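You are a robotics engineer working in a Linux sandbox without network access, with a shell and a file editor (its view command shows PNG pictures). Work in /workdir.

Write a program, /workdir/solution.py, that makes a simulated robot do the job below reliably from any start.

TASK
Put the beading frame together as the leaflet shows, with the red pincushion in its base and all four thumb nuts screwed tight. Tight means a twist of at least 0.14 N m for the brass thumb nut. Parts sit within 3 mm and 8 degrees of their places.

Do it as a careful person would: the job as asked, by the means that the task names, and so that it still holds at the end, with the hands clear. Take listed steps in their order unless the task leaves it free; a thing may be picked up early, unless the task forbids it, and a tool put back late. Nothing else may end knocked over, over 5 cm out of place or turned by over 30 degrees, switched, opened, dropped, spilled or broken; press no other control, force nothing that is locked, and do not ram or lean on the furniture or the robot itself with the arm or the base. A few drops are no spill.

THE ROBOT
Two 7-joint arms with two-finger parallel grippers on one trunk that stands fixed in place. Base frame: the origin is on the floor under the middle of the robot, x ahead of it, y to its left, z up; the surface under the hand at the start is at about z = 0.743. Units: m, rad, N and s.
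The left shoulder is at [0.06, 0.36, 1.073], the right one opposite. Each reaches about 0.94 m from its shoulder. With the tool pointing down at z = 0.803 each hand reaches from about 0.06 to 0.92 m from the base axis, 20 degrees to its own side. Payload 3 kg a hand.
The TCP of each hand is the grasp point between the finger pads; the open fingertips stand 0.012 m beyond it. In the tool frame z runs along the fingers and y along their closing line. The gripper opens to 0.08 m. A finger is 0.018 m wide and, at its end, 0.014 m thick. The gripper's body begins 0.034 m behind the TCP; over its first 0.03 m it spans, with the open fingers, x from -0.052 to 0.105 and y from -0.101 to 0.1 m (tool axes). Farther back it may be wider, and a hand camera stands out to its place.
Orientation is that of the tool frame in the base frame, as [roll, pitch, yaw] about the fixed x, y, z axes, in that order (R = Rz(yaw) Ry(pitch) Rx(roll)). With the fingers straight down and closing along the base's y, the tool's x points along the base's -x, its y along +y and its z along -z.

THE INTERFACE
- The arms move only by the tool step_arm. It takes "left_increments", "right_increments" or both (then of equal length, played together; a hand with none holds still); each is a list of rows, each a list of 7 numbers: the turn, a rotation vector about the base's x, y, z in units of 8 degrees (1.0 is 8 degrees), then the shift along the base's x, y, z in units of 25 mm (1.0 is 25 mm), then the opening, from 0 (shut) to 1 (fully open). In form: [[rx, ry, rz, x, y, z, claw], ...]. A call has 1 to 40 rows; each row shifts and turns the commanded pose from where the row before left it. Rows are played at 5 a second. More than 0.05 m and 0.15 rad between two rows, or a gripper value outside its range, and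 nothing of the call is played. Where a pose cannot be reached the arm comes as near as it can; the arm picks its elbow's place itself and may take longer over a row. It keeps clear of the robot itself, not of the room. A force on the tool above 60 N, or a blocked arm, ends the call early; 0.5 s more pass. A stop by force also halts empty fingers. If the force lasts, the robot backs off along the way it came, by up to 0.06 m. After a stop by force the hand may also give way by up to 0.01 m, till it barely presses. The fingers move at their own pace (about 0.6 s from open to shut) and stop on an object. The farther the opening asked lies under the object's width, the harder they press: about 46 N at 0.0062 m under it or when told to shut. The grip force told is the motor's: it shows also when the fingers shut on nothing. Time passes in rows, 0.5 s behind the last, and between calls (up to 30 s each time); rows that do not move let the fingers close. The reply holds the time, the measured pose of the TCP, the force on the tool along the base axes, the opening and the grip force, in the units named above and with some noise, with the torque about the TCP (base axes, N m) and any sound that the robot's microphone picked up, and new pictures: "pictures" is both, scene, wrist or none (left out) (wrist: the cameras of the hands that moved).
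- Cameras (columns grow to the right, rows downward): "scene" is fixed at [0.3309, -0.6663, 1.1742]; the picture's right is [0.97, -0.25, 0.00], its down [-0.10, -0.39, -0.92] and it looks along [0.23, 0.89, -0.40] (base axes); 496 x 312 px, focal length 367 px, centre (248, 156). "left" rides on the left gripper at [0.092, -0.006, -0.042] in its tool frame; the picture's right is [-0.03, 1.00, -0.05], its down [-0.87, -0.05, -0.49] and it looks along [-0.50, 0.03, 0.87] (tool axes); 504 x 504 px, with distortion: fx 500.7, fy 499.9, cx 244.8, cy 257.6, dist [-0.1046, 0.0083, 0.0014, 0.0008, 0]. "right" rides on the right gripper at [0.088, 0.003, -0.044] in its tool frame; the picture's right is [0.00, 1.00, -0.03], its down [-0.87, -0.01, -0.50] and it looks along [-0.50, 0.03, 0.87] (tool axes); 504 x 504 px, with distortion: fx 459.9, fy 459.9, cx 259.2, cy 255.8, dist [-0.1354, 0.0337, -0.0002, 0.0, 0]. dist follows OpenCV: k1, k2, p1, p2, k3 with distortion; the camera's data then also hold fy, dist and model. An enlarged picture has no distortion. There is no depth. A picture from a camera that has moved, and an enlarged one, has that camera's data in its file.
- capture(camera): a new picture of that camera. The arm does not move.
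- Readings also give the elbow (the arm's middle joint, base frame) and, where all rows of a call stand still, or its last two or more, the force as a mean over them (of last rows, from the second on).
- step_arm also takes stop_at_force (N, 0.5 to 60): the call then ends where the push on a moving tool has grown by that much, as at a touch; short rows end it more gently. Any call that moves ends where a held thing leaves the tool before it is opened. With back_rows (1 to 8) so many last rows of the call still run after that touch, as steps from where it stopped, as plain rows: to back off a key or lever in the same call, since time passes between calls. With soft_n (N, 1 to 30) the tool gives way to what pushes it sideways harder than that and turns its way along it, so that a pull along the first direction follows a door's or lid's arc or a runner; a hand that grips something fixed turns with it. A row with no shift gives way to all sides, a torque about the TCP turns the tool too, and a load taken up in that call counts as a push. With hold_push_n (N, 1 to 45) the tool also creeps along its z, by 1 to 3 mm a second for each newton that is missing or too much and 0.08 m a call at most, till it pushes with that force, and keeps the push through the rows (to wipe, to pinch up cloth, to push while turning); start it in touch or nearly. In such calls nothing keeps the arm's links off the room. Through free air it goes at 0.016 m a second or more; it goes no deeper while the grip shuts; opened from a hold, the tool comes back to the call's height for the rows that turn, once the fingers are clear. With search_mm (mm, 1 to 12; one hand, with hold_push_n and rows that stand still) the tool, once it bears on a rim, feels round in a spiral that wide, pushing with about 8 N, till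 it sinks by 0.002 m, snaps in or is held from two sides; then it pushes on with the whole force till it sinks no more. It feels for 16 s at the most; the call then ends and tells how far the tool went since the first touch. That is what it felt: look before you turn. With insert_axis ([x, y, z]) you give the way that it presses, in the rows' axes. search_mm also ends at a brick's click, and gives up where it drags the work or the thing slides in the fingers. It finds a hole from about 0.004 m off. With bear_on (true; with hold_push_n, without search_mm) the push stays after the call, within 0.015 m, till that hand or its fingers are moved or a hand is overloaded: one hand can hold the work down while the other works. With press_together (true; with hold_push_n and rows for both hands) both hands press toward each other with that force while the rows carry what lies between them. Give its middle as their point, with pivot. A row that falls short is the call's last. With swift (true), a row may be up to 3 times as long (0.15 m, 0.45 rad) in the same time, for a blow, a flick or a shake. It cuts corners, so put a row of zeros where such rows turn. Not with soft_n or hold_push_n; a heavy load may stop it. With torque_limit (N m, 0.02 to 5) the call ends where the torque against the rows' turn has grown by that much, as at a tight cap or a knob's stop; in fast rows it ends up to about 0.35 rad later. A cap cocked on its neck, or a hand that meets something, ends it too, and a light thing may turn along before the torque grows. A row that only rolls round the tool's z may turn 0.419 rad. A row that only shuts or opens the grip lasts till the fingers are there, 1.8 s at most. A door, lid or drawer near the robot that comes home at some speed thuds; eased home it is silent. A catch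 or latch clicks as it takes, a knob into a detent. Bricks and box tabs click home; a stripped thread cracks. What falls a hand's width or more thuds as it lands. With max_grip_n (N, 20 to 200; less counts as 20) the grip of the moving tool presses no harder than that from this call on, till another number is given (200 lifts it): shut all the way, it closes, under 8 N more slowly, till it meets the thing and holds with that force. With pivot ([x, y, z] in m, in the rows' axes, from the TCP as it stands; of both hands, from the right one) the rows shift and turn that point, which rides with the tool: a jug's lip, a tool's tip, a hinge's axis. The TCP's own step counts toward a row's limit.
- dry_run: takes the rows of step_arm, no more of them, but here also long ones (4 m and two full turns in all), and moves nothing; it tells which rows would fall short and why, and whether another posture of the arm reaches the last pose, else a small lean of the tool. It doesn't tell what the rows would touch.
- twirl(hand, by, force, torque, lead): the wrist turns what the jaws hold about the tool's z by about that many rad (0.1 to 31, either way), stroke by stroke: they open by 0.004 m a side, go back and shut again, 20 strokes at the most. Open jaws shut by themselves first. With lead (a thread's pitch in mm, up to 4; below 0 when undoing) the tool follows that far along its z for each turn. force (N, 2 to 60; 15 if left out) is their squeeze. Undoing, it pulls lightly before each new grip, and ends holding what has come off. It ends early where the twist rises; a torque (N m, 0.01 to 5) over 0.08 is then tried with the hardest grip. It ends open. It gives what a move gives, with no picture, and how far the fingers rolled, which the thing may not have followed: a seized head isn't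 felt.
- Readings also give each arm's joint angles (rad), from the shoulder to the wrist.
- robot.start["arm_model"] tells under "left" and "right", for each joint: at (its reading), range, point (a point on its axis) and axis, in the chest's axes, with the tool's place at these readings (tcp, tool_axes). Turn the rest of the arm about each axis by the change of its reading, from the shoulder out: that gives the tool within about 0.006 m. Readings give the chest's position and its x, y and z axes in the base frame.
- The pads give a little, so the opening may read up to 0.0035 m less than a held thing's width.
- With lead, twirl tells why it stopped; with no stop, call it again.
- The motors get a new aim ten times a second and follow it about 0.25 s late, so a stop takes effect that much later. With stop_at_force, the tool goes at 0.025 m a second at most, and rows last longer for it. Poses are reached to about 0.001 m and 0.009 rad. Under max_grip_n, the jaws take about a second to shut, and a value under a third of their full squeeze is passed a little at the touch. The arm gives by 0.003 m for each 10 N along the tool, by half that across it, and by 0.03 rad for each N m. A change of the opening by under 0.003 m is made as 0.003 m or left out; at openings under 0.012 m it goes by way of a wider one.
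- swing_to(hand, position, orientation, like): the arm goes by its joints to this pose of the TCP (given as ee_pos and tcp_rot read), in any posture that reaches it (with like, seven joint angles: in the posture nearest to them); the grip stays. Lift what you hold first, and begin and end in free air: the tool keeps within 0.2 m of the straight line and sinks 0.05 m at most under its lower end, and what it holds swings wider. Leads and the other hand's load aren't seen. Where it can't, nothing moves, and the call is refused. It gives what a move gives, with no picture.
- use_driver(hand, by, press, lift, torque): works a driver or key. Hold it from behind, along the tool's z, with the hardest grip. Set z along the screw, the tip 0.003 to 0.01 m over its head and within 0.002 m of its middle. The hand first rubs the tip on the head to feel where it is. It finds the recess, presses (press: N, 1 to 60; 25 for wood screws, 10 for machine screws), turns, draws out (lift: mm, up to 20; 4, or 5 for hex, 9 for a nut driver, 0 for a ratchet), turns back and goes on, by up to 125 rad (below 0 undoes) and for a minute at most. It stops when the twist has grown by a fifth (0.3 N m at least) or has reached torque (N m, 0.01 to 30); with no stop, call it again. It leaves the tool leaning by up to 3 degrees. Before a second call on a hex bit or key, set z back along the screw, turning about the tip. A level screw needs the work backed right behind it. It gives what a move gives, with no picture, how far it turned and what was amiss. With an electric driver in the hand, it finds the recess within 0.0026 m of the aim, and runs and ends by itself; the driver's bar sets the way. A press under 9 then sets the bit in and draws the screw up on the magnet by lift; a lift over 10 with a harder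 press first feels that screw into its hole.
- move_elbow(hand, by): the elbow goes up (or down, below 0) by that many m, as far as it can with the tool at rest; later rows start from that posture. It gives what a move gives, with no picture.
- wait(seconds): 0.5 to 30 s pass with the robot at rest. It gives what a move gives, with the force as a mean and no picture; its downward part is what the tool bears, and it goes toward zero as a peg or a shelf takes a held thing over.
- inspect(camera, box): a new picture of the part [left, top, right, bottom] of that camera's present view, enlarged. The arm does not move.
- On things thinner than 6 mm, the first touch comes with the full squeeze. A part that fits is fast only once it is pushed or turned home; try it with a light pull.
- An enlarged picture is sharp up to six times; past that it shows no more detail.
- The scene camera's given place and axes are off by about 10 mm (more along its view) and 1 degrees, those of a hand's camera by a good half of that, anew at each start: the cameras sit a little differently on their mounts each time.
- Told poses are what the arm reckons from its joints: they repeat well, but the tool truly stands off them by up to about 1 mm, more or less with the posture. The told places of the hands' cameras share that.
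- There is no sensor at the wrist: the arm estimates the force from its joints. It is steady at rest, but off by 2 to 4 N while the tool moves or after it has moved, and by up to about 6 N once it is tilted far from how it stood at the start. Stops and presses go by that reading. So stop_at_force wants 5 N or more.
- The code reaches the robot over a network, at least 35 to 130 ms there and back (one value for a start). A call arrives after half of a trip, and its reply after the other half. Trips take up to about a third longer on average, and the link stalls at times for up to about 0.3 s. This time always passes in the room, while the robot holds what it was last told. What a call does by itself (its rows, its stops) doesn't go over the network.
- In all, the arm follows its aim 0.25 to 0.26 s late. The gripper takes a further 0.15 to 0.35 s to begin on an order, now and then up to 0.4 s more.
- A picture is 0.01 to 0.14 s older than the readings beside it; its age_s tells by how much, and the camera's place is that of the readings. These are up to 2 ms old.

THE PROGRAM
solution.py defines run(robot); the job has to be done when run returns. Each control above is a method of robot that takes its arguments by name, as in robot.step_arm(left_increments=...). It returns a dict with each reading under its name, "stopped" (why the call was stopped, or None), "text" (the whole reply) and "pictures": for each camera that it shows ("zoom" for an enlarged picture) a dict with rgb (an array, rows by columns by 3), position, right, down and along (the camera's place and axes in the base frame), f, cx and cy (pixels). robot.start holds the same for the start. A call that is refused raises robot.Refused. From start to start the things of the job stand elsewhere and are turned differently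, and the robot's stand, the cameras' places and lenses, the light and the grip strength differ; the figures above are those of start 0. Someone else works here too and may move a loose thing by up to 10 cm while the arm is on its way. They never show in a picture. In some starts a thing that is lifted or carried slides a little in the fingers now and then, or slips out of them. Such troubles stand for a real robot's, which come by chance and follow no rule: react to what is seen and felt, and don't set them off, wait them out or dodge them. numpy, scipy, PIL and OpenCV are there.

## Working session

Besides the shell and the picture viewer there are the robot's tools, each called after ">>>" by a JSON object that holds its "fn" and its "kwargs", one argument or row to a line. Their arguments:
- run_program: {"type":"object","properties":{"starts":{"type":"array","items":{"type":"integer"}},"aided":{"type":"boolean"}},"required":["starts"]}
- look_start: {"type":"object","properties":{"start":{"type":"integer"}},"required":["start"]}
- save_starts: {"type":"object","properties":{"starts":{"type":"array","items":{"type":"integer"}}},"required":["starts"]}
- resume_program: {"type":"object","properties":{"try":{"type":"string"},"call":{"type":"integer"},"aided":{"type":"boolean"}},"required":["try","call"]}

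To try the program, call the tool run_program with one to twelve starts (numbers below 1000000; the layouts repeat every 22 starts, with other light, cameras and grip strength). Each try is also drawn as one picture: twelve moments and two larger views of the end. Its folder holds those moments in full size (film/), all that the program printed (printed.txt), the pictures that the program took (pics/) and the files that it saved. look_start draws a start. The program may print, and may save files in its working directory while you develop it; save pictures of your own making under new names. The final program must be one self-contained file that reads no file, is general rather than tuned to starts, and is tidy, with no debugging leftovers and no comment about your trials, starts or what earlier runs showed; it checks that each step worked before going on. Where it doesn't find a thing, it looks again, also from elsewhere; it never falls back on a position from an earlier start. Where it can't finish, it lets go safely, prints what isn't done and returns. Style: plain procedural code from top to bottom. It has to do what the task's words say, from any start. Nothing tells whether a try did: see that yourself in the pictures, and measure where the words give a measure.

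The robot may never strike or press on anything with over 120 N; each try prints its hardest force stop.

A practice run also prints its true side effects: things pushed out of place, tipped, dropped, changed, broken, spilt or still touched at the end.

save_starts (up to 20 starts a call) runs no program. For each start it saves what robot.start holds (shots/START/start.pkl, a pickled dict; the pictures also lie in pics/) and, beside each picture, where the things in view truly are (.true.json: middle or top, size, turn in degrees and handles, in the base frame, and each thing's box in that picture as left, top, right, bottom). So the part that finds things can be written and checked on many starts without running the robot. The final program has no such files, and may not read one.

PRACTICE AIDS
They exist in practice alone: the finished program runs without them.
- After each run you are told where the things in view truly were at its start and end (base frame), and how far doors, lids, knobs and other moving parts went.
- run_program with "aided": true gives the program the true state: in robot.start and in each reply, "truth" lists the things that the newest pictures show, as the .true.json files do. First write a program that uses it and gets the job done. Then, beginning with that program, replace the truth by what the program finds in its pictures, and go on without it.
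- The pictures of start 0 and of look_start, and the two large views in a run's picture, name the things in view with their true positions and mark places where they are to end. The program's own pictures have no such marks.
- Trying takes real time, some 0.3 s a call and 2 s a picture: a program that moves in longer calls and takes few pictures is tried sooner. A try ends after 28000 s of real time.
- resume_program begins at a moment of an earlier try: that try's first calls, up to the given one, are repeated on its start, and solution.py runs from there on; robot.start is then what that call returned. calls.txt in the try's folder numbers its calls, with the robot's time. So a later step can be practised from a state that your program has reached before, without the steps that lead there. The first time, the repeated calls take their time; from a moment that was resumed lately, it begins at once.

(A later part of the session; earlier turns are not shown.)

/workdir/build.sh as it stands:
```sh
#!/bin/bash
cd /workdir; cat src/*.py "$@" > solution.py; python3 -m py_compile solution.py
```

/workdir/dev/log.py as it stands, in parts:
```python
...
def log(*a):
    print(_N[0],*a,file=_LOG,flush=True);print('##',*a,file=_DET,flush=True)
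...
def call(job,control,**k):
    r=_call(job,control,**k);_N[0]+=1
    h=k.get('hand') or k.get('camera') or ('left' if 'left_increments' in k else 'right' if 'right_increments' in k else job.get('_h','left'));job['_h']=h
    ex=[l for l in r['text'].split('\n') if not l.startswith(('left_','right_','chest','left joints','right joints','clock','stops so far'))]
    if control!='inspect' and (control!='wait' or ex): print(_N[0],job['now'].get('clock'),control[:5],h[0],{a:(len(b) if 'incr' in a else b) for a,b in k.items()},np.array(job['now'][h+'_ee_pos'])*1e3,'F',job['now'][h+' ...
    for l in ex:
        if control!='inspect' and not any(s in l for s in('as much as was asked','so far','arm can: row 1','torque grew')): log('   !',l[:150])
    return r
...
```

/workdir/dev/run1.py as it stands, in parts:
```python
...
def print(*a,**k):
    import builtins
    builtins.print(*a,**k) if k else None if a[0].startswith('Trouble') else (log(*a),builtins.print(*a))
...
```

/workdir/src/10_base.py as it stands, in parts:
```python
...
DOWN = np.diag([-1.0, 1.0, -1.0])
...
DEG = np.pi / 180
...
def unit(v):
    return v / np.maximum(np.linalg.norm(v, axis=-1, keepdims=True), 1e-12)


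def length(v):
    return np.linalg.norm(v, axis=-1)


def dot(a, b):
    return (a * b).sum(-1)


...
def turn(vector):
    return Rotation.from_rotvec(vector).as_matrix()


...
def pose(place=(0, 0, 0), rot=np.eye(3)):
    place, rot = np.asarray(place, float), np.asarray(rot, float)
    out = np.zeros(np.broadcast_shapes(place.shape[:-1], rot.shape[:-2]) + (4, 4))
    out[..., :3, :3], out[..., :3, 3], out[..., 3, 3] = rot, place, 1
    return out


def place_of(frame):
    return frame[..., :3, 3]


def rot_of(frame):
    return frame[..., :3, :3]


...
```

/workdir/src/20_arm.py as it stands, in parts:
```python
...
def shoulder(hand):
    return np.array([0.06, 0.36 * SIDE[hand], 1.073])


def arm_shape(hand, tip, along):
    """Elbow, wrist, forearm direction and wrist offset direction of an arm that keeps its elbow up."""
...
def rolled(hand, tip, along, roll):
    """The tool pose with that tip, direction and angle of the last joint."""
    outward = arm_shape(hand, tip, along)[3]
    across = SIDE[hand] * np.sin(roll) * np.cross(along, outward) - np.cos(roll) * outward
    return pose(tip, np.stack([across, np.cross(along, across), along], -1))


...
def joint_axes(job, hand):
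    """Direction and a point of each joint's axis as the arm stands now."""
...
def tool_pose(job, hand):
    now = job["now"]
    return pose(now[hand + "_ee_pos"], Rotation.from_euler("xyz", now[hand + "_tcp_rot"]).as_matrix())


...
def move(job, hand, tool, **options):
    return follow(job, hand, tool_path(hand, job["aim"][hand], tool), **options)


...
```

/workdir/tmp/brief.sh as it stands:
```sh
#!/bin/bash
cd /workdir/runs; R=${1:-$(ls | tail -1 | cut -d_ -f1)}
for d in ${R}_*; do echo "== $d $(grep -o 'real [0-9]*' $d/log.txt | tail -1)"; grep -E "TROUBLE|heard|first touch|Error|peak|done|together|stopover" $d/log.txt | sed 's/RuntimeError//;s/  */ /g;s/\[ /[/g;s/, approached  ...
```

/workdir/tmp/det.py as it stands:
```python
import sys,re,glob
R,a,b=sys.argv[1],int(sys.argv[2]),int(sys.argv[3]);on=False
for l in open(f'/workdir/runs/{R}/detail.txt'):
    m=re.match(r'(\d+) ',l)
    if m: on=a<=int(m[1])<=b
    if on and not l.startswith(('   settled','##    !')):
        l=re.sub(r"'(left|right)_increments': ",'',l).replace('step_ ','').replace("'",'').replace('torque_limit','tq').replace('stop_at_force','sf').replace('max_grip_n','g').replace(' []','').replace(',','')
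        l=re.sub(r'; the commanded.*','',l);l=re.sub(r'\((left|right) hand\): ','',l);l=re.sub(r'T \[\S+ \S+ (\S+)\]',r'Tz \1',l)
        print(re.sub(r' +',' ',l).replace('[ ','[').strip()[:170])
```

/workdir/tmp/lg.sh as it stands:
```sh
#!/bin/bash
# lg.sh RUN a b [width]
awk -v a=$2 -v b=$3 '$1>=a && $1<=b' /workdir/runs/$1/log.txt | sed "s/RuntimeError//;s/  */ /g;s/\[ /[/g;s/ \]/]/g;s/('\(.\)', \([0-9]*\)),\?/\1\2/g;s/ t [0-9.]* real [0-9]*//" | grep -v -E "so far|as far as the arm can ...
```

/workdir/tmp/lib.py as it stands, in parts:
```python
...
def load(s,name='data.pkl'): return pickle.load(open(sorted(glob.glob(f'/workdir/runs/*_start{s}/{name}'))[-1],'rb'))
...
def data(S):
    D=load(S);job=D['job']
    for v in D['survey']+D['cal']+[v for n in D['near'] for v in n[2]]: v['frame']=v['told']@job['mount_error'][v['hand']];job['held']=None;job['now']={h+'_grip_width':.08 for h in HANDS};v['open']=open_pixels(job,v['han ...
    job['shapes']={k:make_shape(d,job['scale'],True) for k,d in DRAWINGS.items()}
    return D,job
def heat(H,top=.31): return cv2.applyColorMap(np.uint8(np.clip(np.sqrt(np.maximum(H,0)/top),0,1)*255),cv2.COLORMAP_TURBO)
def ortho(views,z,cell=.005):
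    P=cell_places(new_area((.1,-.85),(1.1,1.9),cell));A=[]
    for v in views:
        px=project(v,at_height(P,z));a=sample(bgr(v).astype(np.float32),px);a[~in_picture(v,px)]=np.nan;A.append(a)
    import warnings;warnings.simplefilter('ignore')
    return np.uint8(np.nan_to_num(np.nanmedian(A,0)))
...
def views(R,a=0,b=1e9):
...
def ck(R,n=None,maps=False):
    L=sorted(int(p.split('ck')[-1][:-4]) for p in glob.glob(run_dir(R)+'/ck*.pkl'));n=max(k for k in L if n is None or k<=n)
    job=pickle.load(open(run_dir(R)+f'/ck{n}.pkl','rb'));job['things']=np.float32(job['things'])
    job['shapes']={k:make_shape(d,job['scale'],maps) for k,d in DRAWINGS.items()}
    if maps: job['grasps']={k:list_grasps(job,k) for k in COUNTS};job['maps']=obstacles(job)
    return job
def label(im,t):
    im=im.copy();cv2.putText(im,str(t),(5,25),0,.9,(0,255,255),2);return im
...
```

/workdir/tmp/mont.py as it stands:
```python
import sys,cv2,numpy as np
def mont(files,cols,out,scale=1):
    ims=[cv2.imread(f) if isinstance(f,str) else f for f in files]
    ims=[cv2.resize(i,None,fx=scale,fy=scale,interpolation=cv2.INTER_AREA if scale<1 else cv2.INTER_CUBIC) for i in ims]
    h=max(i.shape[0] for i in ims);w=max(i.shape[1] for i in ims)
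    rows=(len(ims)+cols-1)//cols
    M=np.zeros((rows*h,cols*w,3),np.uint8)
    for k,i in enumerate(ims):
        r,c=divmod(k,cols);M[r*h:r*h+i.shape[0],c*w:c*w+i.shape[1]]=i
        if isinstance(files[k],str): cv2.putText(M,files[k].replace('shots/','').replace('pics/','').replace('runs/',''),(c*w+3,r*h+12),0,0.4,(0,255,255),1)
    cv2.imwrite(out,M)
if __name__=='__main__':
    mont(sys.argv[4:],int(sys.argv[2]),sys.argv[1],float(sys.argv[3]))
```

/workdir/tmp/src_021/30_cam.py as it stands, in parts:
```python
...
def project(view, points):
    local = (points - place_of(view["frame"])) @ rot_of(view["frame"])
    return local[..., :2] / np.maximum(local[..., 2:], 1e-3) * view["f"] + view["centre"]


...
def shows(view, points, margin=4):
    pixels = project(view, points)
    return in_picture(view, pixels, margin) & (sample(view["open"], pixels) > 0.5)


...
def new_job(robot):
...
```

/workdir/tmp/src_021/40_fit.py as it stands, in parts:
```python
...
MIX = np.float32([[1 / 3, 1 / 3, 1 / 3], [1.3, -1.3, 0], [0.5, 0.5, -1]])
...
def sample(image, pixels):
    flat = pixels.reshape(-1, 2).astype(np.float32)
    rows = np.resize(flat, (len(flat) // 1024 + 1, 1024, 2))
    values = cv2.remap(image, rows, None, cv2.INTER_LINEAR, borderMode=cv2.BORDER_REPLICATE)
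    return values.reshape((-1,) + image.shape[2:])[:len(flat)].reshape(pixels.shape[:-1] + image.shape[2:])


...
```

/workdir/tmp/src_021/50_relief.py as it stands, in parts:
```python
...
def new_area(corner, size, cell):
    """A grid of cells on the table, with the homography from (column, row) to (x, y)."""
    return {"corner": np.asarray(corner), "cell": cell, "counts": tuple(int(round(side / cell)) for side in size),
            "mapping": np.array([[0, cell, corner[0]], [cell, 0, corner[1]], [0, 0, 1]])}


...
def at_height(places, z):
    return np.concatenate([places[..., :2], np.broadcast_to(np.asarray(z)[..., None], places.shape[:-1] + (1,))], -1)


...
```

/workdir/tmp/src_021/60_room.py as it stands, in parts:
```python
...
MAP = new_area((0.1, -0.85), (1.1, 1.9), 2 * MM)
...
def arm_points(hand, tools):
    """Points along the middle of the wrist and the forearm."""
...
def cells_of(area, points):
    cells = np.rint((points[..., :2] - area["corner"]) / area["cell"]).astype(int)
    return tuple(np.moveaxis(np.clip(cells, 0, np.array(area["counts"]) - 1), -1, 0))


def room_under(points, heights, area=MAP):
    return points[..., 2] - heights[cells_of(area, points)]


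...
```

>>> {"fn": "run_program", "kwargs": {
  "starts": [1,10,15,21,7,4,11,12],
  "aided": true
}}

```text
start 1: the program ran to its end; ended at 1721 s after 1104 calls; force stops 0; side effects: none; picture: runs/022_start1/film.png
truly, at the start (base frame, m): red pincushion middle [0.405, -0.039, 0.76], turned -99.0 degrees; frame leg middle [0.702, 0.084, 0.793], turned 3.0 degrees; frame leg middle [0.715, 0.03, 0.793], turned 104.0 degrees; frame leg middle [0.647, 0.071, 0.793], turned -80.0 degrees; frame leg middle [0.661, 0.017, 0.793], turned -75.0 degrees; side slat middle [0.587, 0.436, 0.761], turned 128.0 degrees; taped roller middle [0.534, 0.531, 0.767], turned -145.0 degrees; side slat middle [0.557, 0.492, 0.761], turned 118.0 degrees; taped roller middle [0.507, 0.564, 0.767], turned 37.0 degrees; brass thumb nut middle [0.497, 0.189, 0.743], turned -111.0 degrees; brass thumb nut middle [0.557, -0.152, 0.743], turned -4.0 degrees; brass thumb nut middle [0.744, -0.045, 0.743], turned -110.0 degrees; brass thumb nut middle [0.522, 0.134, 0.743], turned -9.0 degrees; leg block middle [0.646, 0.042, 0.746], turned -76.0 degrees; bar board middle [0.553, 0.503, 0.746], turned -53.0 degrees; nut board middle [0.647, -0.111, 0.742], turned -80.0 degrees
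truly, at the end (base frame, m): red pincushion middle [0.649, 0.24, 0.771], turned -108.0 degrees; frame leg middle [0.568, 0.323, 0.799], turned 7.0 degrees; frame leg middle [0.728, 0.159, 0.799], turned -81.0 degrees; frame leg middle [0.601, 0.136, 0.799], turned -83.0 degrees; side slat middle [0.632, 0.333, 0.827], turned 100.0 degrees; taped roller middle [0.712, 0.253, 0.838], turned -80.0 degrees; side slat middle [0.665, 0.147, 0.827], turned 100.0 degrees; taped roller middle [0.585, 0.229, 0.838], turned -80.0 degrees; brass thumb nut middle [0.601, 0.136, 0.851], turned -120.0 degrees; brass thumb nut middle [0.728, 0.159, 0.851], turned 38.0 degrees; brass thumb nut middle [0.696, 0.345, 0.851], turned -10.0 degrees; brass thumb nut middle [0.568, 0.323, 0.851], turned -20.0 degrees
The frame is together and its four nuts are tight.

start 10: the program ran to its end; ended at 1723 s after 1111 calls; force stops 0; side effects: none; picture: runs/022_start10/film.png
truly, at the start (base frame, m): red pincushion middle [0.51, 0.117, 0.759], turned -63.0 degrees; frame leg middle [0.796, -0.039, 0.792], turned -72.0 degrees; frame leg middle [0.803, -0.093, 0.792], turned -163.0 degrees; frame leg middle [0.742, -0.046, 0.792], turned -166.0 degrees; frame leg middle [0.749, -0.1, 0.792], turned 97.0 degrees; side slat middle [0.502, 0.318, 0.76], turned 78.0 degrees; taped roller middle [0.521, 0.427, 0.768], turned -173.0 degrees; side slat middle [0.527, 0.373, 0.762], turned -89.0 degrees; taped roller middle [0.502, 0.467, 0.768], turned 8.0 degrees; brass thumb nut middle [0.826, 0.099, 0.743], turned -176.0 degrees; brass thumb nut middle [0.643, -0.329, 0.743], turned 108.0 degrees; brass thumb nut middle [0.587, -0.191, 0.743], turned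 -44.0 degrees; brass thumb nut middle [0.71, -0.202, 0.748], turned 151.0 degrees; bar board middle [0.512, 0.395, 0.747], turned -82.0 degrees; leg block middle [0.736, -0.074, 0.746], turned -83.0 degrees; beading frame base middle [0.673, 0.131, 0.749], turned -75.0 degrees
truly, at the end (base frame, m): red pincushion middle [0.673, 0.131, 0.77], turned -60.0 degrees; frame leg middle [0.758, 0.057, 0.797], turned -75.0 degrees; frame leg middle [0.587, 0.204, 0.797], turned -168.0 degrees; frame leg middle [0.635, 0.025, 0.797], turned 101.0 degrees; side slat middle [0.696, 0.041, 0.825], turned 105.0 degrees; taped roller middle [0.611, 0.115, 0.836], turned 105.0 degrees; side slat middle [0.648, 0.22, 0.825], turned -75.0 degrees; taped roller middle [0.733, 0.147, 0.836], turned -75.0 degrees; brass thumb nut middle [0.758, 0.057, 0.848], turned 122.0 degrees; brass thumb nut middle [0.587, 0.204, 0.848], turned -72.0 degrees; brass thumb nut middle [0.71, 0.237, 0.848], turned -142.0 degrees; brass thumb nut middle [0.635, 0.025, 0.848], turned -57.0 degrees
The frame is together and its four nuts are tight.

start 15: the program ran to its end; ended at 1676 s after 1138 calls; force stops 0; side effects: none; picture: runs/022_start15/film.png
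truly, at the start (base frame, m): red pincushion middle [0.398, 0.117, 0.76], turned 44.0 degrees; frame leg middle [0.653, 0.093, 0.791], turned -61.0 degrees; frame leg middle [0.668, 0.043, 0.791], turned 27.0 degrees; frame leg middle [0.603, 0.078, 0.791], turned 103.0 degrees; frame leg middle [0.618, 0.028, 0.791], turned -172.0 degrees; side slat middle [0.572, 0.505, 0.764], turned 105.0 degrees; taped roller middle [0.548, 0.591, 0.77], turned -170.0 degrees; side slat middle [0.557, 0.544, 0.764], turned -70.0 degrees; taped roller middle [0.539, 0.638, 0.77], turned 10.0 degrees; brass thumb nut middle [0.431, 0.196, 0.744], turned 82.0 degrees; brass thumb nut middle [0.768, -0.072, 0.744], turned 96.0 degrees; brass thumb nut middle [0.582, -0.156, 0.75], turned 99.0 degrees; brass thumb nut middle [0.421, -0.032, 0.744], turned 82.0 degrees; glue bottle middle [0.334, 0.477, 0.825], turned 38.0 degrees; bar board middle [0.553, 0.566, 0.749], turned -80.0 degrees; leg block middle [0.603, 0.05, 0.747], turned -73.0 degrees
truly, at the end (base frame, m): red pincushion middle [0.583, 0.288, 0.77], turned 47.0 degrees; frame leg middle [0.5, 0.357, 0.796], turned 104.0 degrees; frame leg middle [0.549, 0.187, 0.796], turned 13.0 degrees; frame leg middle [0.665, 0.221, 0.796], turned 103.0 degrees; frame leg middle [0.616, 0.39, 0.796], turned -165.0 degrees; side slat middle [0.606, 0.204, 0.822], turned 106.0 degrees; taped roller middle [0.525, 0.272, 0.832], turned 106.0 degrees; side slat middle [0.558, 0.373, 0.822], turned -74.0 degrees; taped roller middle [0.64, 0.304, 0.832], turned -74.0 degrees; brass thumb nut middle [0.616, 0.39, 0.845], turned 170.0 degrees; brass thumb nut middle [0.549, 0.187, 0.845], turned 95.0 degrees; brass thumb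 nut middle [0.5, 0.357, 0.845], turned 176.0 degrees; brass thumb nut middle [0.665, 0.221, 0.845], turned 138.0 degrees
The frame is together and its four nuts are tight.

start 21: the program ran to its end; ended at 1855 s after 1116 calls; force stops 0; side effects: none; picture: runs/022_start21/film.png
truly, at the start (base frame, m): red pincushion middle [0.531, -0.137, 0.762], turned 78.0 degrees; frame leg middle [0.749, -0.101, 0.794], turned 88.0 degrees; frame leg middle [0.747, -0.154, 0.794], turned -14.0 degrees; frame leg middle [0.695, -0.099, 0.794], turned 83.0 degrees; frame leg middle [0.694, -0.153, 0.794], turned 88.0 degrees; side slat middle [0.725, 0.334, 0.764], turned 110.0 degrees; taped roller middle [0.688, 0.431, 0.77], turned -163.0 degrees; side slat middle [0.718, 0.389, 0.764], turned 111.0 degrees; taped roller middle [0.662, 0.466, 0.77], turned -159.0 degrees; brass thumb nut middle [0.713, -0.323, 0.746], turned -170.0 degrees; brass thumb nut middle [0.641, -0.193, 0.746], turned 104.0 degrees; brass thumb nut middle [0.534, -0.009, 0.746], turned -167.0 degrees; brass thumb nut middle [0.525, -0.063, 0.746], turned 1.0 degrees; purple flower trim middle [0.56, -0.392, 0.76], turned -62.0 degrees; beading frame base middle [0.663, 0.13, 0.752], turned -136.0 degrees; pink flower trim middle [0.623, -0.402, 0.76], turned -25.0 degrees
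truly, at the end (base frame, m): red pincushion middle [0.664, 0.129, 0.773], turned 77.0 degrees; frame leg middle [0.64, 0.021, 0.8], turned 44.0 degrees; frame leg middle [0.772, 0.148, 0.8], turned 40.0 degrees; side slat middle [0.597, 0.067, 0.827], turned 44.0 degrees; taped roller middle [0.706, 0.084, 0.837], turned -137.0 degrees; side slat middle [0.729, 0.192, 0.827], turned 43.0 degrees; taped roller middle [0.62, 0.174, 0.837], turned -136.0 degrees; brass thumb nut middle [0.554, 0.112, 0.85], turned 11.0 degrees; brass thumb nut middle [0.641, -0.193, 0.746], turned 104.0 degrees; brass thumb nut middle [0.772, 0.147, 0.85], turned -121.0 degrees; brass thumb nut middle [0.686, 0.238, 0.85], turned -22.0 degrees; leg block middle [0.686, -0.125, 0.749], turned -92.0 degrees; nut board middle [0.601, -0.276, 0.744], turned -108.0 degrees; flower board middle [0.617, -0.439, 0.75], turned -99.0 degrees; beading frame base middle [0.663, 0.13, 0.752], turned -136.0 degrees; leaflet middle [0.942, 0.023, 0.863], turned -91.0 degrees

start 7: the program ran to its end; ended at 1188 s after 615 calls; force stops 0; side effects: none; picture: runs/022_start7/film.png
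truly, at the start (base frame, m): red pincushion middle [0.832, -0.317, 0.76], turned 168.0 degrees; frame leg middle [0.832, -0.167, 0.792], turned -105.0 degrees; frame leg middle [0.815, -0.219, 0.792], turned -122.0 degrees; frame leg middle [0.78, -0.151, 0.792], turned 73.0 degrees; frame leg middle [0.763, -0.203, 0.792], turned 73.0 degrees; side slat middle [0.799, 0.225, 0.761], turned 73.0 degrees; taped roller middle [0.838, 0.305, 0.767], turned 166.0 degrees; side slat middle [0.829, 0.261, 0.761], turned -109.0 degrees; taped roller middle [0.841, 0.365, 0.767], turned 168.0 degrees; brass thumb nut middle [0.662, -0.058, 0.743], turned 91.0 degrees; brass thumb nut middle [0.678, -0.366, 0.747], turned -86.0 degrees; brass thumb nut middle [0.889, -0.201, 0.743], turned -15.0 degrees; brass thumb nut middle [0.639, -0.274, 0.743], turned 101.0 degrees; glue bottle middle [0.569, 0.159, 0.824], turned 32.0 degrees; spray bottle middle [0.59, 0.308, 0.871], turned -145.0 degrees; purple flower trim middle [0.709, -0.438, 0.758], turned -47.0 degrees
truly, at the end (base frame, m): red pincushion middle [0.82, 0.022, 0.77], turned 123.0 degrees; frame leg middle [0.611, 0.033, 0.746], turned 37.0 degrees; frame leg middle [0.901, 0.097, 0.798], turned 167.0 degrees; frame leg middle [0.737, -0.055, 0.798], turned 78.0 degrees; frame leg middle [0.861, -0.082, 0.798], turned -13.0 degrees; side slat middle [0.799, 0.225, 0.761], turned 73.0 degrees; taped roller middle [0.838, 0.305, 0.767], turned 166.0 degrees; side slat middle [0.829, 0.261, 0.761], turned -109.0 degrees; taped roller middle [0.841, 0.365, 0.767], turned 168.0 degrees; brass thumb nut middle [0.662, -0.058, 0.743], turned 91.0 degrees; brass thumb nut middle [0.678, -0.366, 0.747], turned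 -86.0 degrees; brass thumb nut middle [0.889, -0.201, 0.743], turned -15.0 degrees; brass thumb nut middle [0.639, -0.274, 0.743], turned 101.0 degrees; leg block middle [0.763, -0.174, 0.746], turned -107.0 degrees; nut board middle [0.725, -0.305, 0.741], turned -95.0 degrees; glue bottle middle [0.569, 0.159, 0.824], turned 32.0 degrees

start 4: the program ran to its end; ended at 2276 s after 1441 calls; force stops 0; side effects: none; picture: runs/022_start4/film.png
truly, at the start (base frame, m): red pincushion middle [0.529, -0.247, 0.771], turned 80.0 degrees; frame leg middle [0.75, -0.247, 0.802], turned 56.0 degrees; frame leg middle [0.721, -0.291, 0.802], turned 65.0 degrees; frame leg middle [0.706, -0.218, 0.802], turned 53.0 degrees; frame leg middle [0.677, -0.262, 0.802], turned 56.0 degrees; side slat middle [0.722, 0.164, 0.775], turned -85.0 degrees; taped roller middle [0.697, 0.252, 0.78], turned -170.0 degrees; side slat middle [0.718, 0.211, 0.775], turned 95.0 degrees; taped roller middle [0.709, 0.306, 0.78], turned 5.0 degrees; brass thumb nut middle [0.753, -0.346, 0.755], turned -127.0 degrees; brass thumb nut middle [0.837, -0.414, 0.755], turned 84.0 degrees; brass thumb nut middle [0.609, -0.307, 0.766], turned -63.0 degrees; brass thumb nut middle [0.73, -0.407, 0.755], turned 140.0 degrees; nut board middle [0.617, -0.359, 0.754], turned -112.0 degrees; purple flower trim middle [0.602, -0.494, 0.768], turned -76.0 degrees; leg block middle [0.685, -0.235, 0.758], turned -124.0 degrees
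truly, at the end (base frame, m): red pincushion middle [0.757, -0.021, 0.781], turned -112.0 degrees; frame leg middle [0.71, 0.075, 0.808], turned 172.0 degrees; frame leg middle [0.684, -0.101, 0.808], turned 80.0 degrees; frame leg middle [0.83, 0.058, 0.808], turned 78.0 degrees; frame leg middle [0.804, -0.118, 0.808], turned -10.0 degrees; side slat middle [0.743, -0.11, 0.834], turned 82.0 degrees; taped roller middle [0.697, -0.013, 0.844], turned 81.0 degrees; side slat middle [0.771, 0.066, 0.834], turned -98.0 degrees; taped roller middle [0.817, -0.031, 0.844], turned -98.0 degrees; brass thumb nut middle [0.684, -0.101, 0.857], turned -92.0 degrees; brass thumb nut middle [0.83, 0.057, 0.857], turned -146.0 degrees; brass thumb nut middle [0.804, -0.118, 0.856], turned -135.0 degrees; brass thumb nut middle [0.71, 0.075, 0.857], turned -59.0 degrees
The frame is together and its four nuts are tight.

start 11: the program ran to its end; ended at 731 s after 327 calls; force stops 0; side effects: none; picture: runs/022_start11/film.png
truly, at the start (base frame, m): red pincushion middle [0.477, 0.146, 0.767], turned 154.0 degrees; frame leg middle [0.735, 0.076, 0.799], turned 84.0 degrees; frame leg middle [0.736, 0.023, 0.799], turned 89.0 degrees; frame leg middle [0.682, 0.075, 0.799], turned 91.0 degrees; frame leg middle [0.683, 0.022, 0.799], turned -92.0 degrees; side slat middle [0.54, 0.484, 0.769], turned 95.0 degrees; taped roller middle [0.549, 0.585, 0.775], turned 2.0 degrees; side slat middle [0.564, 0.541, 0.769], turned 93.0 degrees; taped roller middle [0.559, 0.634, 0.775], turned 179.0 degrees; brass thumb nut middle [0.526, -0.092, 0.751], turned -180.0 degrees; brass thumb nut middle [0.747, -0.071, 0.751], turned 81.0 degrees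; brass thumb nut middle [0.84, -0.104, 0.751], turned 21.0 degrees; brass thumb nut middle [0.476, 0.048, 0.751], turned 77.0 degrees; bar board middle [0.552, 0.559, 0.755], turned -82.0 degrees; beading frame base middle [0.585, 0.258, 0.757], turned -77.0 degrees; wine red dress neckline middle [0.687, -0.565, 0.761], turned -89.0 degrees
truly, at the end (base frame, m):

start 12: the program ran to its end; ended at 1713 s after 1098 calls; force stops 0; side effects: none; picture: runs/022_start12/film.png
truly, at the start (base frame, m): red pincushion middle [0.574, -0.011, 0.759], turned -75.0 degrees; frame leg middle [0.774, -0.09, 0.791], turned -1.0 degrees; frame leg middle [0.781, -0.144, 0.791], turned -171.0 degrees; frame leg middle [0.72, -0.097, 0.791], turned 108.0 degrees; frame leg middle [0.727, -0.151, 0.791], turned 97.0 degrees; side slat middle [0.509, 0.242, 0.762], turned 80.0 degrees; taped roller middle [0.515, 0.346, 0.768], turned 179.0 degrees; side slat middle [0.525, 0.305, 0.762], turned 87.0 degrees; taped roller middle [0.53, 0.406, 0.768], turned -3.0 degrees; brass thumb nut middle [0.585, -0.102, 0.743], turned 109.0 degrees; brass thumb nut middle [0.606, -0.233, 0.743], turned 87.0 degrees; brass thumb nut middle [0.867, -0.133, 0.743], turned -98.0 degrees; brass thumb nut middle [0.699, -0.316, 0.753], turned 98.0 degrees; spray bottle middle [0.566, -0.424, 0.871], turned -16.0 degrees; beading frame base middle [0.72, 0.143, 0.749], turned -100.0 degrees; bar board middle [0.526, 0.329, 0.747], turned -93.0 degrees
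truly, at the end (base frame, m): red pincushion middle [0.72, 0.143, 0.77], turned -83.0 degrees; frame leg middle [0.674, 0.245, 0.797], turned -13.0 degrees; frame leg middle [0.765, 0.04, 0.797], turned 76.0 degrees; frame leg middle [0.798, 0.222, 0.797], turned 77.0 degrees; frame leg middle [0.641, 0.063, 0.797], turned 79.0 degrees; side slat middle [0.703, 0.052, 0.825], turned -100.0 degrees; taped roller middle [0.781, 0.131, 0.835], turned -101.0 degrees; side slat middle [0.736, 0.232, 0.825], turned 80.0 degrees; taped roller middle [0.657, 0.153, 0.835], turned 79.0 degrees; brass thumb nut middle [0.798, 0.222, 0.848], turned -132.0 degrees; brass thumb nut middle [0.674, 0.245, 0.848], turned 63.0 degrees; brass thumb nut middle [0.765, 0.04, 0.848], turned -112.0 degrees; brass thumb nut middle [0.641, 0.063, 0.848], turned 125.0 degrees
The frame is together and its four nuts are tight.
```

```bash
cd /workdir; tmp/brief.sh 022; grep -h "nut .*gap" runs/022_start{1,10,4}/log.txt | grep " L" | sed 's/ t [0-9.]* real.*//;s/  */ /g' | cut -c1-330
```

```text
== 022_start1 real 1829
1104 The frame is together and its four nuts are tight.
1104 peak MB 284 cpu 90
== 022_start10 real 1696
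155 TAKE nut left [825.5 99.3 749.5] cost 3.5 tilt 15 open 39 stopover
726 ! heard: thud
726 TROUBLE ('the nut left the fingers')
1111 The frame is together and its four nuts are tight.
1111 peak MB 282 cpu 108
== 022_start11 
127 TROUBLE ('the cushion has moved')
141 TROUBLE ('the cushion cannot be brought to its place')
157 TROUBLE ('the cushion cannot be brought to its place')
327 TROUBLE ('a cushion is nowhere to be seen')
327 TROUBLE ('a cushion is nowhere to be seen')
327 TROUBLE ('a cushion is nowhere to be seen')
327 TROUBLE ('a cushion is nowhere to be seen')
327 TROUBLE ('a cushion is nowhere to be seen')
327 TROUBLE ('a cushion is nowhere to be seen')
: a cushion is nowhere to be seen
 if _TR['bad']>=9: raise KeyError('too many')
KeyError: 'too many'
327 peak MB 282 cpu 208
== 022_start12 real 1596
692 TROUBLE ('the left hand did not get there: stopped in row 14 (left hand): the arm was blocked (forearm on something outside); the commanded pose i
693 TROUBLE ('the left hand did not get there: stopped in row 2 (left hand): the arm was blocked (forearm on something outside); the commanded pose is
694 TROUBLE ('the left hand did not get there: stopped in row 3 (left hand): the arm was blocked (forearm on something outside); the commanded pose is
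695 TROUBLE ('the left hand did not get there: stopped in row 2 (left hand): the arm was blocked (forearm on something outside); the commanded pose is
696 TROUBLE ('the left hand did not get there: stopped in row 1 (left hand): the arm was blocked (forearm on something outside); the commanded pose is
697 TROUBLE ('the left hand did not get there: stopped in row 1 (left hand): the arm was blocked (forearm on something outside); the commanded pose is
963 TROUBLE ('the nut has moved')
1098 The frame is together and its four nuts are tight.
1098 peak MB 281 cpu 97
== 022_start15 real 1728
483 ! the left tool went since the first touch: [-0.0024, -0.0037, 0.0004]
484 TROUBLE ('the slat did not go home')
1138 The frame is together and its four nuts are tight.
1138 peak MB 285 cpu 94
== 022_start21 real 1435
796 TROUBLE ('the nut lies otherwise than it seemed')
955 TAKE nut left [638.7 -193. 755.2] cost 12.8 tilt 30 open 39 stopover
964 TROUBLE ('something kept the fingers from the nut')
983 TAKE nut right [642.4 -194.4 756.1] cost 13.7 tilt 30 open 39 stopover
989 TROUBLE ('something kept the fingers from the nut')
1004 TAKE nut left [640.7 -190.9 755.4] cost 14.6 tilt 30 open 39 stopover
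1012 TROUBLE ('something kept the fingers from the nut')
1024 TAKE nut left [638.6 -193.8 755.2] cost 14.7 tilt 30 open 39 stopover
1032 TROUBLE ('something kept the fingers from the nut')
1047 TAKE nut right [642.5 -190.1 754.6] cost 14.7 tilt 45 open 39 stopover
1053 TROUBLE ('something kept the fingers from the nut')
1063 TAKE nut right [642. -196. 754.4] cost 15.6 tilt 45 open 39 stopover
1069 TROUBLE ('something kept the fingers from the nut')
1084 TAKE nut left [638.7 -192.5 755.4] cost 16.4 tilt 30 open 39 stopover
1090 TROUBLE ('something kept the fingers from the nut')
1105 TAKE nut right [641.9 -191.9 752.5] cost 17.1 tilt 45 open 39 stopover
1116 TROUBLE ('something kept the fingers from the nut')
: something kept the fingers from the nut
 if _TR['bad']>=9: raise KeyError('too many')
KeyError: 'too many'
1116 peak MB 282 cpu 177
== 022_start4 real 2730
1441 The frame is together and its four nuts are tight.
1441 peak MB 282 cpu 92
== 022_start7 real 540
255 TAKE leg right [831.3 -169.2 809.2] cost 8.4 tilt 15 open 33 stopover
305 ! heard: thud
305 TROUBLE ('the leg left the fingers')
331 TAKE leg right [813.9 -218.7 809.2] cost 8.2 tilt 15 open 33 stopover
424 TROUBLE ('the leg cannot be brought to its place')
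437 TROUBLE ('the leg cannot be brought to its place')
466 TROUBLE ('the leg is not where it was seen')
478 TROUBLE ('the leg cannot be brought to its place')
503 TROUBLE ('the leg is not where it was seen')
518 TROUBLE ('the leg cannot be brought to its place')
564 TROUBLE ('the leg cannot be brought to its place')
615 TROUBLE ('the leg cannot be brought to its place')
: the leg cannot be brought to its place
 if _TR['bad']>=9: raise KeyError('too many')
KeyError: 'too many'
615 peak MB 280 cpu 196
665 nut left [-0.3 -0.8 0. ] gap 0.7 turned 43.9 tilt 0 L4.2:4 L4.2:1 L4.2:8 L4.2:-5 L4.2:-4 L4.2:-6 L4.2:-4 1 L4.2:-3 2 L4.2:19 24 23 59
813 nut right [-0.4 0.3 1.1] gap 0.6 turned 44.3 tilt 0 L4.2:2 L4.2:1 L4.2:2 L4.2:1 L4.2:-3 L4.2:1 L4.2:0 4 L4.2:2 4 L4.1:30 19 21 45 45
960 nut left [ 2.5 -0.7 -0.2] gap 0.4 turned 44.6 tilt 0 L4.2:11 L4.2:0 L4.2:1 L4.2:1 L4.2:-1 L4.2:2 L4.2:-1 1 L4.2:1 1 L3.9:30 11 17 20 31 45
1102 nut left [ 2.4 1.2 -0. ] gap 0.6 turned 44.4 tilt 0 L4.2:8 L4.2:2 L4.2:-9 L4.2:2 L4.2:2 L4.2:-4 L4.2:4 1 L4.2:-3 1 L4.2:15 18 35 45 45
691 nut left [ 0.6 -0.3 0.5] gap 0.3 turned 37.4 tilt 0 L4.2:-7 L4.2:0 L4.2:-4 L4.2:-32 L4.2:18 L4.2:1 L4.2:14 2 L1.5:30 20 17 26 45 45
872 nut right [0.8 0.3 0.8] gap 0.3 turned 37.5 tilt 0 L4.2:6 L4.2:-8 L4.2:-2 L4.2:12 L4.2:-4 L4.2:14 L4.2:3 5 L2.9:30 11 2 2 L0.4:30 23 22 23
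992 nut left [0.3 0.2 0.3] gap -0.0 turned 36.4 tilt 0 L4.2:11 L4.2:4 L4.2:13 L4.2:-2 L4.2:3 L4.2:-10 L4.2:-10 1 L1.5:30 23 34 45
1109 nut left [-0.1 -0.9 0.2] gap 0.4 turned 36.5 tilt 0 L4.2:1 L4.2:-3 L4.2:4 L4.2:2 L4.2:0 L4.2:0 L4.2:-4 2 L1.5:30 42 24 29
746 nut right [1.1 0.6 0.8] gap -0.0 turned 53.1 tilt 0 L4.2:3 L4.2:2 L4.2:2 L4.2:1 L4.2:4 L4.2:2 L4.2:3 0 L4.2:3 1 L4.2:9 2 L4.2:17 17 21 11 18 16 18 14 17 13 15 17 16
902 nut right [0.4 0.8 0.6] gap 0.6 turned 50.6 tilt 0 L4.2:1 L4.2:0 L4.2:1 L4.2:1 L4.2:1 L4.2:2 L4.2:2 2 L4.2:0 1 L4.2:2 13 1 2 L4.2:15 20 19 21 20 23
1037 nut right [1. 1.1 0.6] gap 0.1 turned 47.5 tilt 0 L4.2:1 L4.2:1 L4.2:1 L4.2:1 L4.2:1 L4.2:1 L4.2:2 1 L4.2:2 1 L4.2:1 1 L4.2:7 29 28 30
1437 nut left [ 0.2 -0.7 0.3] gap -0.4 turned 67.7 tilt 23 L1.8:8 L1.8:-11 L1.8:4 L1.8:4 L1.8:13 L1.8:-4 L1.8:-1 L1.8:14 L1.8:2 L1.8:7 L1.8:4 L1.8:4 L1.8:-11 L1.8:2 L1.8:-3 L1.8:-2 2 L1.8:-5 1 L1.8:6 4 L1.8:-1 2 L1.8:8 2 L1.8:7 2 L1.8:1 -6 L1.8:1 10 21 9 17 6 10 14 15 15 6 18 15 11 13 13 12 14 16 13 14 10 13 10 18 9 9 15 13 13 1
```

```bash
cd /workdir && tmp/lg.sh 022_start12 640 720 110 | grep -v TROUBLE; python tmp/det.py 022_start12 688 701 | cut -c1-100; cd tmp; cat > v1.py <<'E'
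from lib import *
R,n,h=sys.argv[1],int(sys.argv[2]),sys.argv[3]
job=ck(R,n,True)
T=tool_pose(job,h);print(place_of(T),T[:3,2],job['now'][h+'_elbow'],job['now'][h+'_joint angles'])
P=arm_points(h,T);print(room_under(P,job['maps']['arm']).min())
im=heat(np.maximum(job['things'],job['maps']['parts'])-job['table'])
V=views(R,0,60);o=ortho(list(V.values())[:14],job['table'],.002)
for I in im,o:
  for p in P: c=cells_of(MAP,p);cv2.circle(I,(int(c[1]),int(c[0])),3,(255,255,255),-1)
  for a,p in joint_axes(job,h): c=cells_of(MAP,p);cv2.circle(I,(int(c[1]),int(c[0])),5,(255,0,255),-1)
cv2.imwrite('a.png',np.vstack([im[::-1,::-1][60:],o[::-1,::-1][60:]]))
E
python v1.py 022_start12 692 left
```

```text
691 nut left [-0.7 -0.6 -0.3] gap 1.4 turned 34.3 tilt 0 L4.2:-1 L4.2:-1 L4.2:4 L4.2:1 L4.2:6 L4.2:0 L4.0:45 2
692 ! the left forearm leant on something, up to 41 N
692 ! stopped in row 14 (left hand): the arm was blocked (forearm on something outside); the commanded pose is
693 ! the left forearm leant on something, up to 34 N
693 ! stopped in row 2 (left hand): the arm was blocked (forearm on something outside); the commanded pose is 
694 ! the left forearm leant on something, up to 31 N
694 ! stopped in row 3 (left hand): the arm was blocked (forearm on something outside); the commanded pose is 
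695 ! the left forearm leant on something, up to 30 N
695 ! stopped in row 2 (left hand): the arm was blocked (forearm on something outside); the commanded pose is 
696 ! the left forearm leant on something, up to 71 N
696 ! stopped in row 1 (left hand): the arm was blocked (forearm on something outside); the commanded pose is 
697 ! the left forearm leant on something, up to 17 N
697 ! stopped in row 1 (left hand): the arm was blocked (forearm on something outside); the commanded pose is 
698 ! the left forearm leant on something, up to 27 N
699 ! the left forearm leant on something, up to 45 N
714 examine nut [-0.2 0.3 1.1] tilt 0 0.63
714 TAKE nut right [700. -314.7 761.4] cost 0.6 tilt 15 open 39 
689 1021.1 l {3} [799.5 247.5 938.1] F [-0.5 -0.6 -0.7] Tz -0.12 w 0.0357
## nut left [-0.7 -0.6 -0.3] gap 1.4 turned 34.3 tilt 0 L4.2:-1 L4.2:-1 L4.2:4 L4.2:1 L4.2:6 L4.2:0 
692 1028.2 l {15} [475.7 338. 1148. ] F [-0.6 -1.0 -1.4] Tz -0.02 w 0.0357 [the left forearm leant o
## TROUBLE RuntimeError(the left hand did not get there: stopped in row 14 the arm was blocked (fore
693 1031.1 l {3} [460.4 340.6 1157.4] F [-1.4 -1.7 -0.8] Tz -0.05 w 0.0357 [the left forearm leant o
## TROUBLE RuntimeError(the left hand did not get there: stopped in row 2 the arm was blocked (forea
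694 1034.1 l {3} [445.6 344.6 1168. ] F [0.2 -2.2 -0.5] Tz -0.17 w 0.0357 [the left forearm leant on
## TROUBLE RuntimeError(the left hand did not get there: stopped in row 3 the arm was blocked (forea
695 1036.3 l {2} [427.3 350.1 1181.1] F [-0.9 -1.6 0.1] Tz -0.03 w 0.0357 [the left forearm leant on
## TROUBLE RuntimeError(the left hand did not get there: stopped in row 2 the arm was blocked (forea
696 1039.5 l {1} [420.4 351.4 1182.6] F [-1.1 -0.9 -0.8] Tz -0.01 w 0.0357 [the left forearm leant o
## TROUBLE RuntimeError(the left hand did not get there: stopped in row 1 the arm was blocked (forea
697 1041.8 l {1} [403.5 357.2 1197.7] F [0.3 -0.6 -1.4] Tz 0.01 w 0.0357 [the left forearm leant on 
## TROUBLE RuntimeError(the left hand did not get there: stopped in row 1 the arm was blocked (forea
698 1043.8 l {1} [401.2 358.6 1198.7] F [0.5 0.1 -0.9] Tz -0.08 w 0.0357 [the left forearm leant on 
699 1046.1 l {9} [309.7 380.9 1499.7] F [-1.5 -0.8 -0.6] Tz -0.04 w 0.0357 [the left forearm leant o
700 1047.5 r {1} [310.1 -377.7 1498.9] F [-0.9 -2.2 0.4] Tz 0.02 w 0.0801 [hardest press of base tru
701 1048.7 r {3} [396.2 -384.4 1499.7] F [-1.5 -2.4 2.1] Tz -0.02 w 0.0801 [hardest press of base tr
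[0.476 0.338 1.148] [ 0.008  0.005 -1.   ] [0.007, 0.4471, 1.3829] [0.635, -0.522, -0.487, 2.327, -0.253, 1.286, 0.457]
0.29423754094733257
```

View /workdir/tmp/a.png

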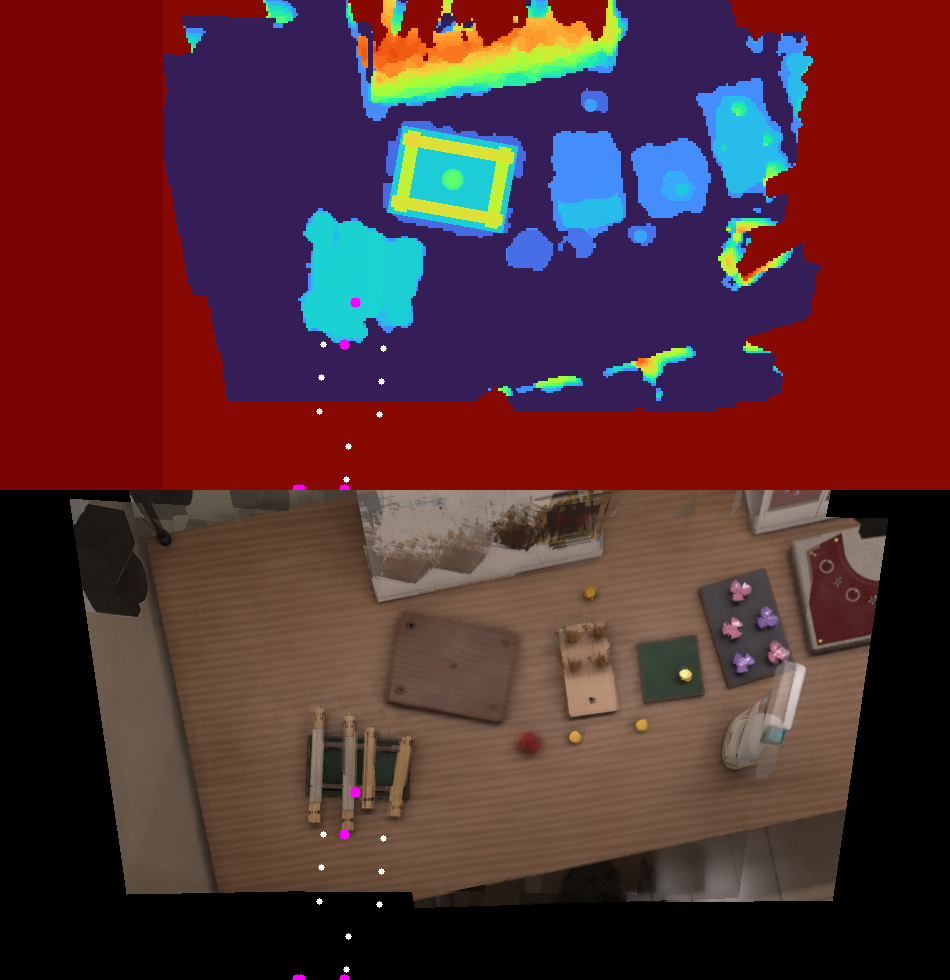

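```bash
cd /workdir/tmp; cat > w1.py <<'E'
from lib import *
def find_wall(job, views):
    """A point on the foot of the wall to the left of the work, and the direction into the wall."""
    normals = turn(np.arange(-35, 35.1, 1)[:, None] * DEG * Z) @ Y
    distances, along = np.arange(0.42, 0.85, 0.004), np.linspace(-0.4, 0.2, 40)
    points = at_height(place_of(job["base"]), job["table"]) + (
        normals[:, None, None] * distances[:, None, None] + np.cross(normals, Z)[:, None, None] * along[:, None])
    total, count = 0, 0
    for view in views:
        seen, shade = shows(view, points), np.log(sample(cv2.blur(np.float32(view["rgb"]), (3, 3)), project(view, points)) + 20) @ MIX.T
        both = seen[:, 4:] & seen[:, :-4]
        total, count = total + (shade[:, 4:] - shade[:, :-4]) * both[..., None], count + both
    steps = total / np.maximum(count, 1)[..., None]
    scores = length((steps / (length(steps)[..., None] + 0.1)).mean(2))
    angle, distance = np.unravel_index(scores.argmax(), scores.shape)
    return place_of(job["base"]) + normals[angle] * distances[distance + 2], normals[angle], scores.max()
def sets():
    for p in sorted(glob.glob('/workdir/tmp/L*.pkl')):
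        S=int(p.split('L')[-1][:-4]);D,job=data(S);yield S,job,D['survey']
    for R in('022_start1','022_start11','022_start12'):
        yield R[9:],ck(R,110),list(views(R,0,60).values())[:14]
ims=[]
for S,job,V in sets():
    t=time.time();p,n,s=find_wall(job,V);print(S,'%.2f d %.3f ang %.0f shoulder %.3f t%.1f'%(s,dot(p-place_of(job['base']),n),np.arctan2(-n[0],n[1])/DEG,dot(p-shoulder('left'),n),time.time()-t))
    o=ortho(V,job['table'],.004);A=new_area((.1,-.85),(1.1,1.9),.004)
    for k in np.linspace(-.6,.4,12): c=cells_of(A,p+k*np.cross(n,Z));cv2.circle(o,(int(c[1]),int(c[0])),2,(255,0,255),-1)
    ims.append(label(o[::-1,::-1][:,:240],S))
cv2.imwrite('a.png',np.vstack([np.hstack(ims[i:i+5]) for i in(0,5,10)]))
E
python w1.py; cat > g4.py <<'E'
from lib import *
for R in sorted(glob.glob('/workdir/runs/022_*')):
    F=open(R+'/views.seq','rb');A=[];me={int(l.split()[0]) for l in open(R+'/detail.txt') if ' move_ l' in l}
    while F.peek(1):
        v=pickle.load(F)
        if v['hand']!='left': continue
        J=v['joints'];s=shoulder('left');line=unit(J[5][1]-s);e=J[3][1]-s;side=unit(np.cross(Z,line))
        A.append((np.arctan2(dot(e,side),dot(e,np.cross(line,side)))/DEG,J[3][1][1],any(v['n']-k in me for k in(2,3,4))))
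    A=np.array(A);print(R[-8:],np.percentile(A[:,0],[0,10,50,90,100]).round(),A[:,1].max().round(3),A[A[:,2]>0,0].round())
E
python g4.py
```

```text
0 0.70 d 0.616 ang 1 shoulder 0.401 t0.5
10 0.75 d 0.604 ang 10 shoulder 0.272 t0.4
15 0.57 d 0.572 ang 5 shoulder 0.455 t0.4
18 0.77 d 0.620 ang 5 shoulder 0.278 t0.4
2 0.83 d 0.608 ang -4 shoulder 0.304 t0.4
20 0.71 d 0.616 ang 14 shoulder 0.203 t0.4
21 0.75 d 0.584 ang -9 shoulder 0.450 t0.4
4 0.71 d 0.604 ang -14 shoulder 0.402 t0.4
5 0.81 d 0.576 ang -5 shoulder 0.355 t0.4
6 0.79 d 0.612 ang 2 shoulder 0.288 t0.4
7 0.80 d 0.620 ang -9 shoulder 0.404 t0.4
9 0.22 d 0.452 ang -16 shoulder 0.606 t0.4
1 0.63 d 0.592 ang 7 shoulder 0.402 t0.4
11 0.70 d 0.608 ang 4 shoulder 0.469 t0.4
12 0.70 d 0.564 ang 11 shoulder 0.226 t0.4
2_start1 [-43.  -7.   1.  11.  42.] 0.479 [10.]
_start10 [-24.  -8.   0.  18.  28.] 0.43 [14.  5.  7. -8. -4.  9.]
_start11 [-29. -16.  -1.  17.  25.] 0.469 [-17. -19.   7.  18.  -4.]
_start12 [-25.  -9.  -0.  20.  34.] 0.415 [  5.   9. -15.  13.]
_start15 [-38.  -4.   1.  10.  23.] 0.489 [ -3.  10. -11.]
_start21 [-30. -17.  -2.  13.  31.] 0.45 [  7. -12. -21. -16.]
2_start4 [-31. -15.  -3.   9.  29.] 0.363 [-11.]
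2_start7 [-18. -12.   4.  18.  37.] 0.47 [ 18. -10.]
```

View /workdir/tmp/a.png

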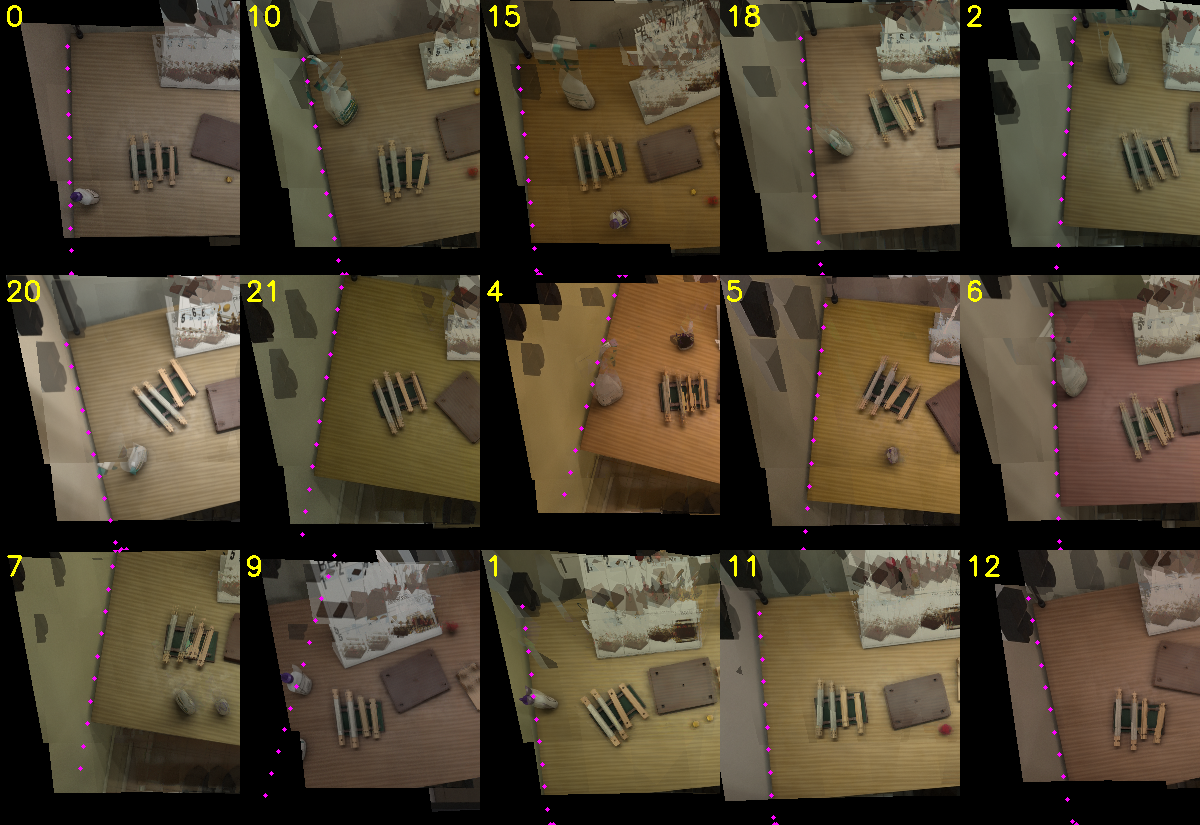

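```bash
cd /workdir; grep -l "leant" runs/*/log.txt runs/*/printed.txt 2>/dev/null; cat > dev/e4.py <<'E'

def run(robot):
    job=new_job(robot);h='left';F=open('log.txt','w')
    def show(t):
        J=joint_axes(job,h);s=shoulder(h);line=unit(J[5][1]-s);e=J[3][1]-s;side=unit(np.cross(Z,line))
        print(t,'sw %.0f'%(np.arctan2(dot(e,side),dot(e,np.cross(line,side)))/DEG),np.round(job['now'][h+'_elbow'],2),np.round(job['now'][h+'_joint angles'],2),'err %.1f'%(length(place_of(tool_pose(job,h)-job['aim'][h]))*1e3),job['now']['clock'],file=F,flush=True)
    def lift(): call(job,'move_elbow',hand=h,by=.4);show('  lift');job['aim'][h]=tool_pose(job,h)
    def swing():
        T=job['aim'][h];q=list(job['now'][h+'_joint angles']);w=arm_shape(h,place_of(T),T[:3,2])[1]-shoulder(h);q[0]=float(np.arctan2(w[1],w[0]));q[2]=q[4]=0
        call(job,'swing_to',hand=h,position=place_of(T).tolist(),orientation=Rotation.from_matrix(rot_of(T)).as_euler('xyz').tolist(),like=q);show('  swing')
    def go(p,r): move(job,h,rolled(h,np.array(p),-Z,r),exact=False);show(f'go {p} {r}')
    move(job,'right',pose([.4,-.36,1.2],DOWN));show('start')
    for fix in(None,lift,swing):
        for p,r in(([.7,.2,1.1],0),([.7,.2,1.1],-3),([.4,.36,1.2],0),([.5,.2,1.15],1.5),([.4,.36,1.2],0)):
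            go(p,r)
            if fix: fix()
    go([.31,.38,1.5],0);go([.45,.1,1.2],0);go([.4,.4,1.2],0)
E
./build.sh dev/e4.py
```

```text
runs/021_start15/log.txt
runs/022_start12/log.txt
```

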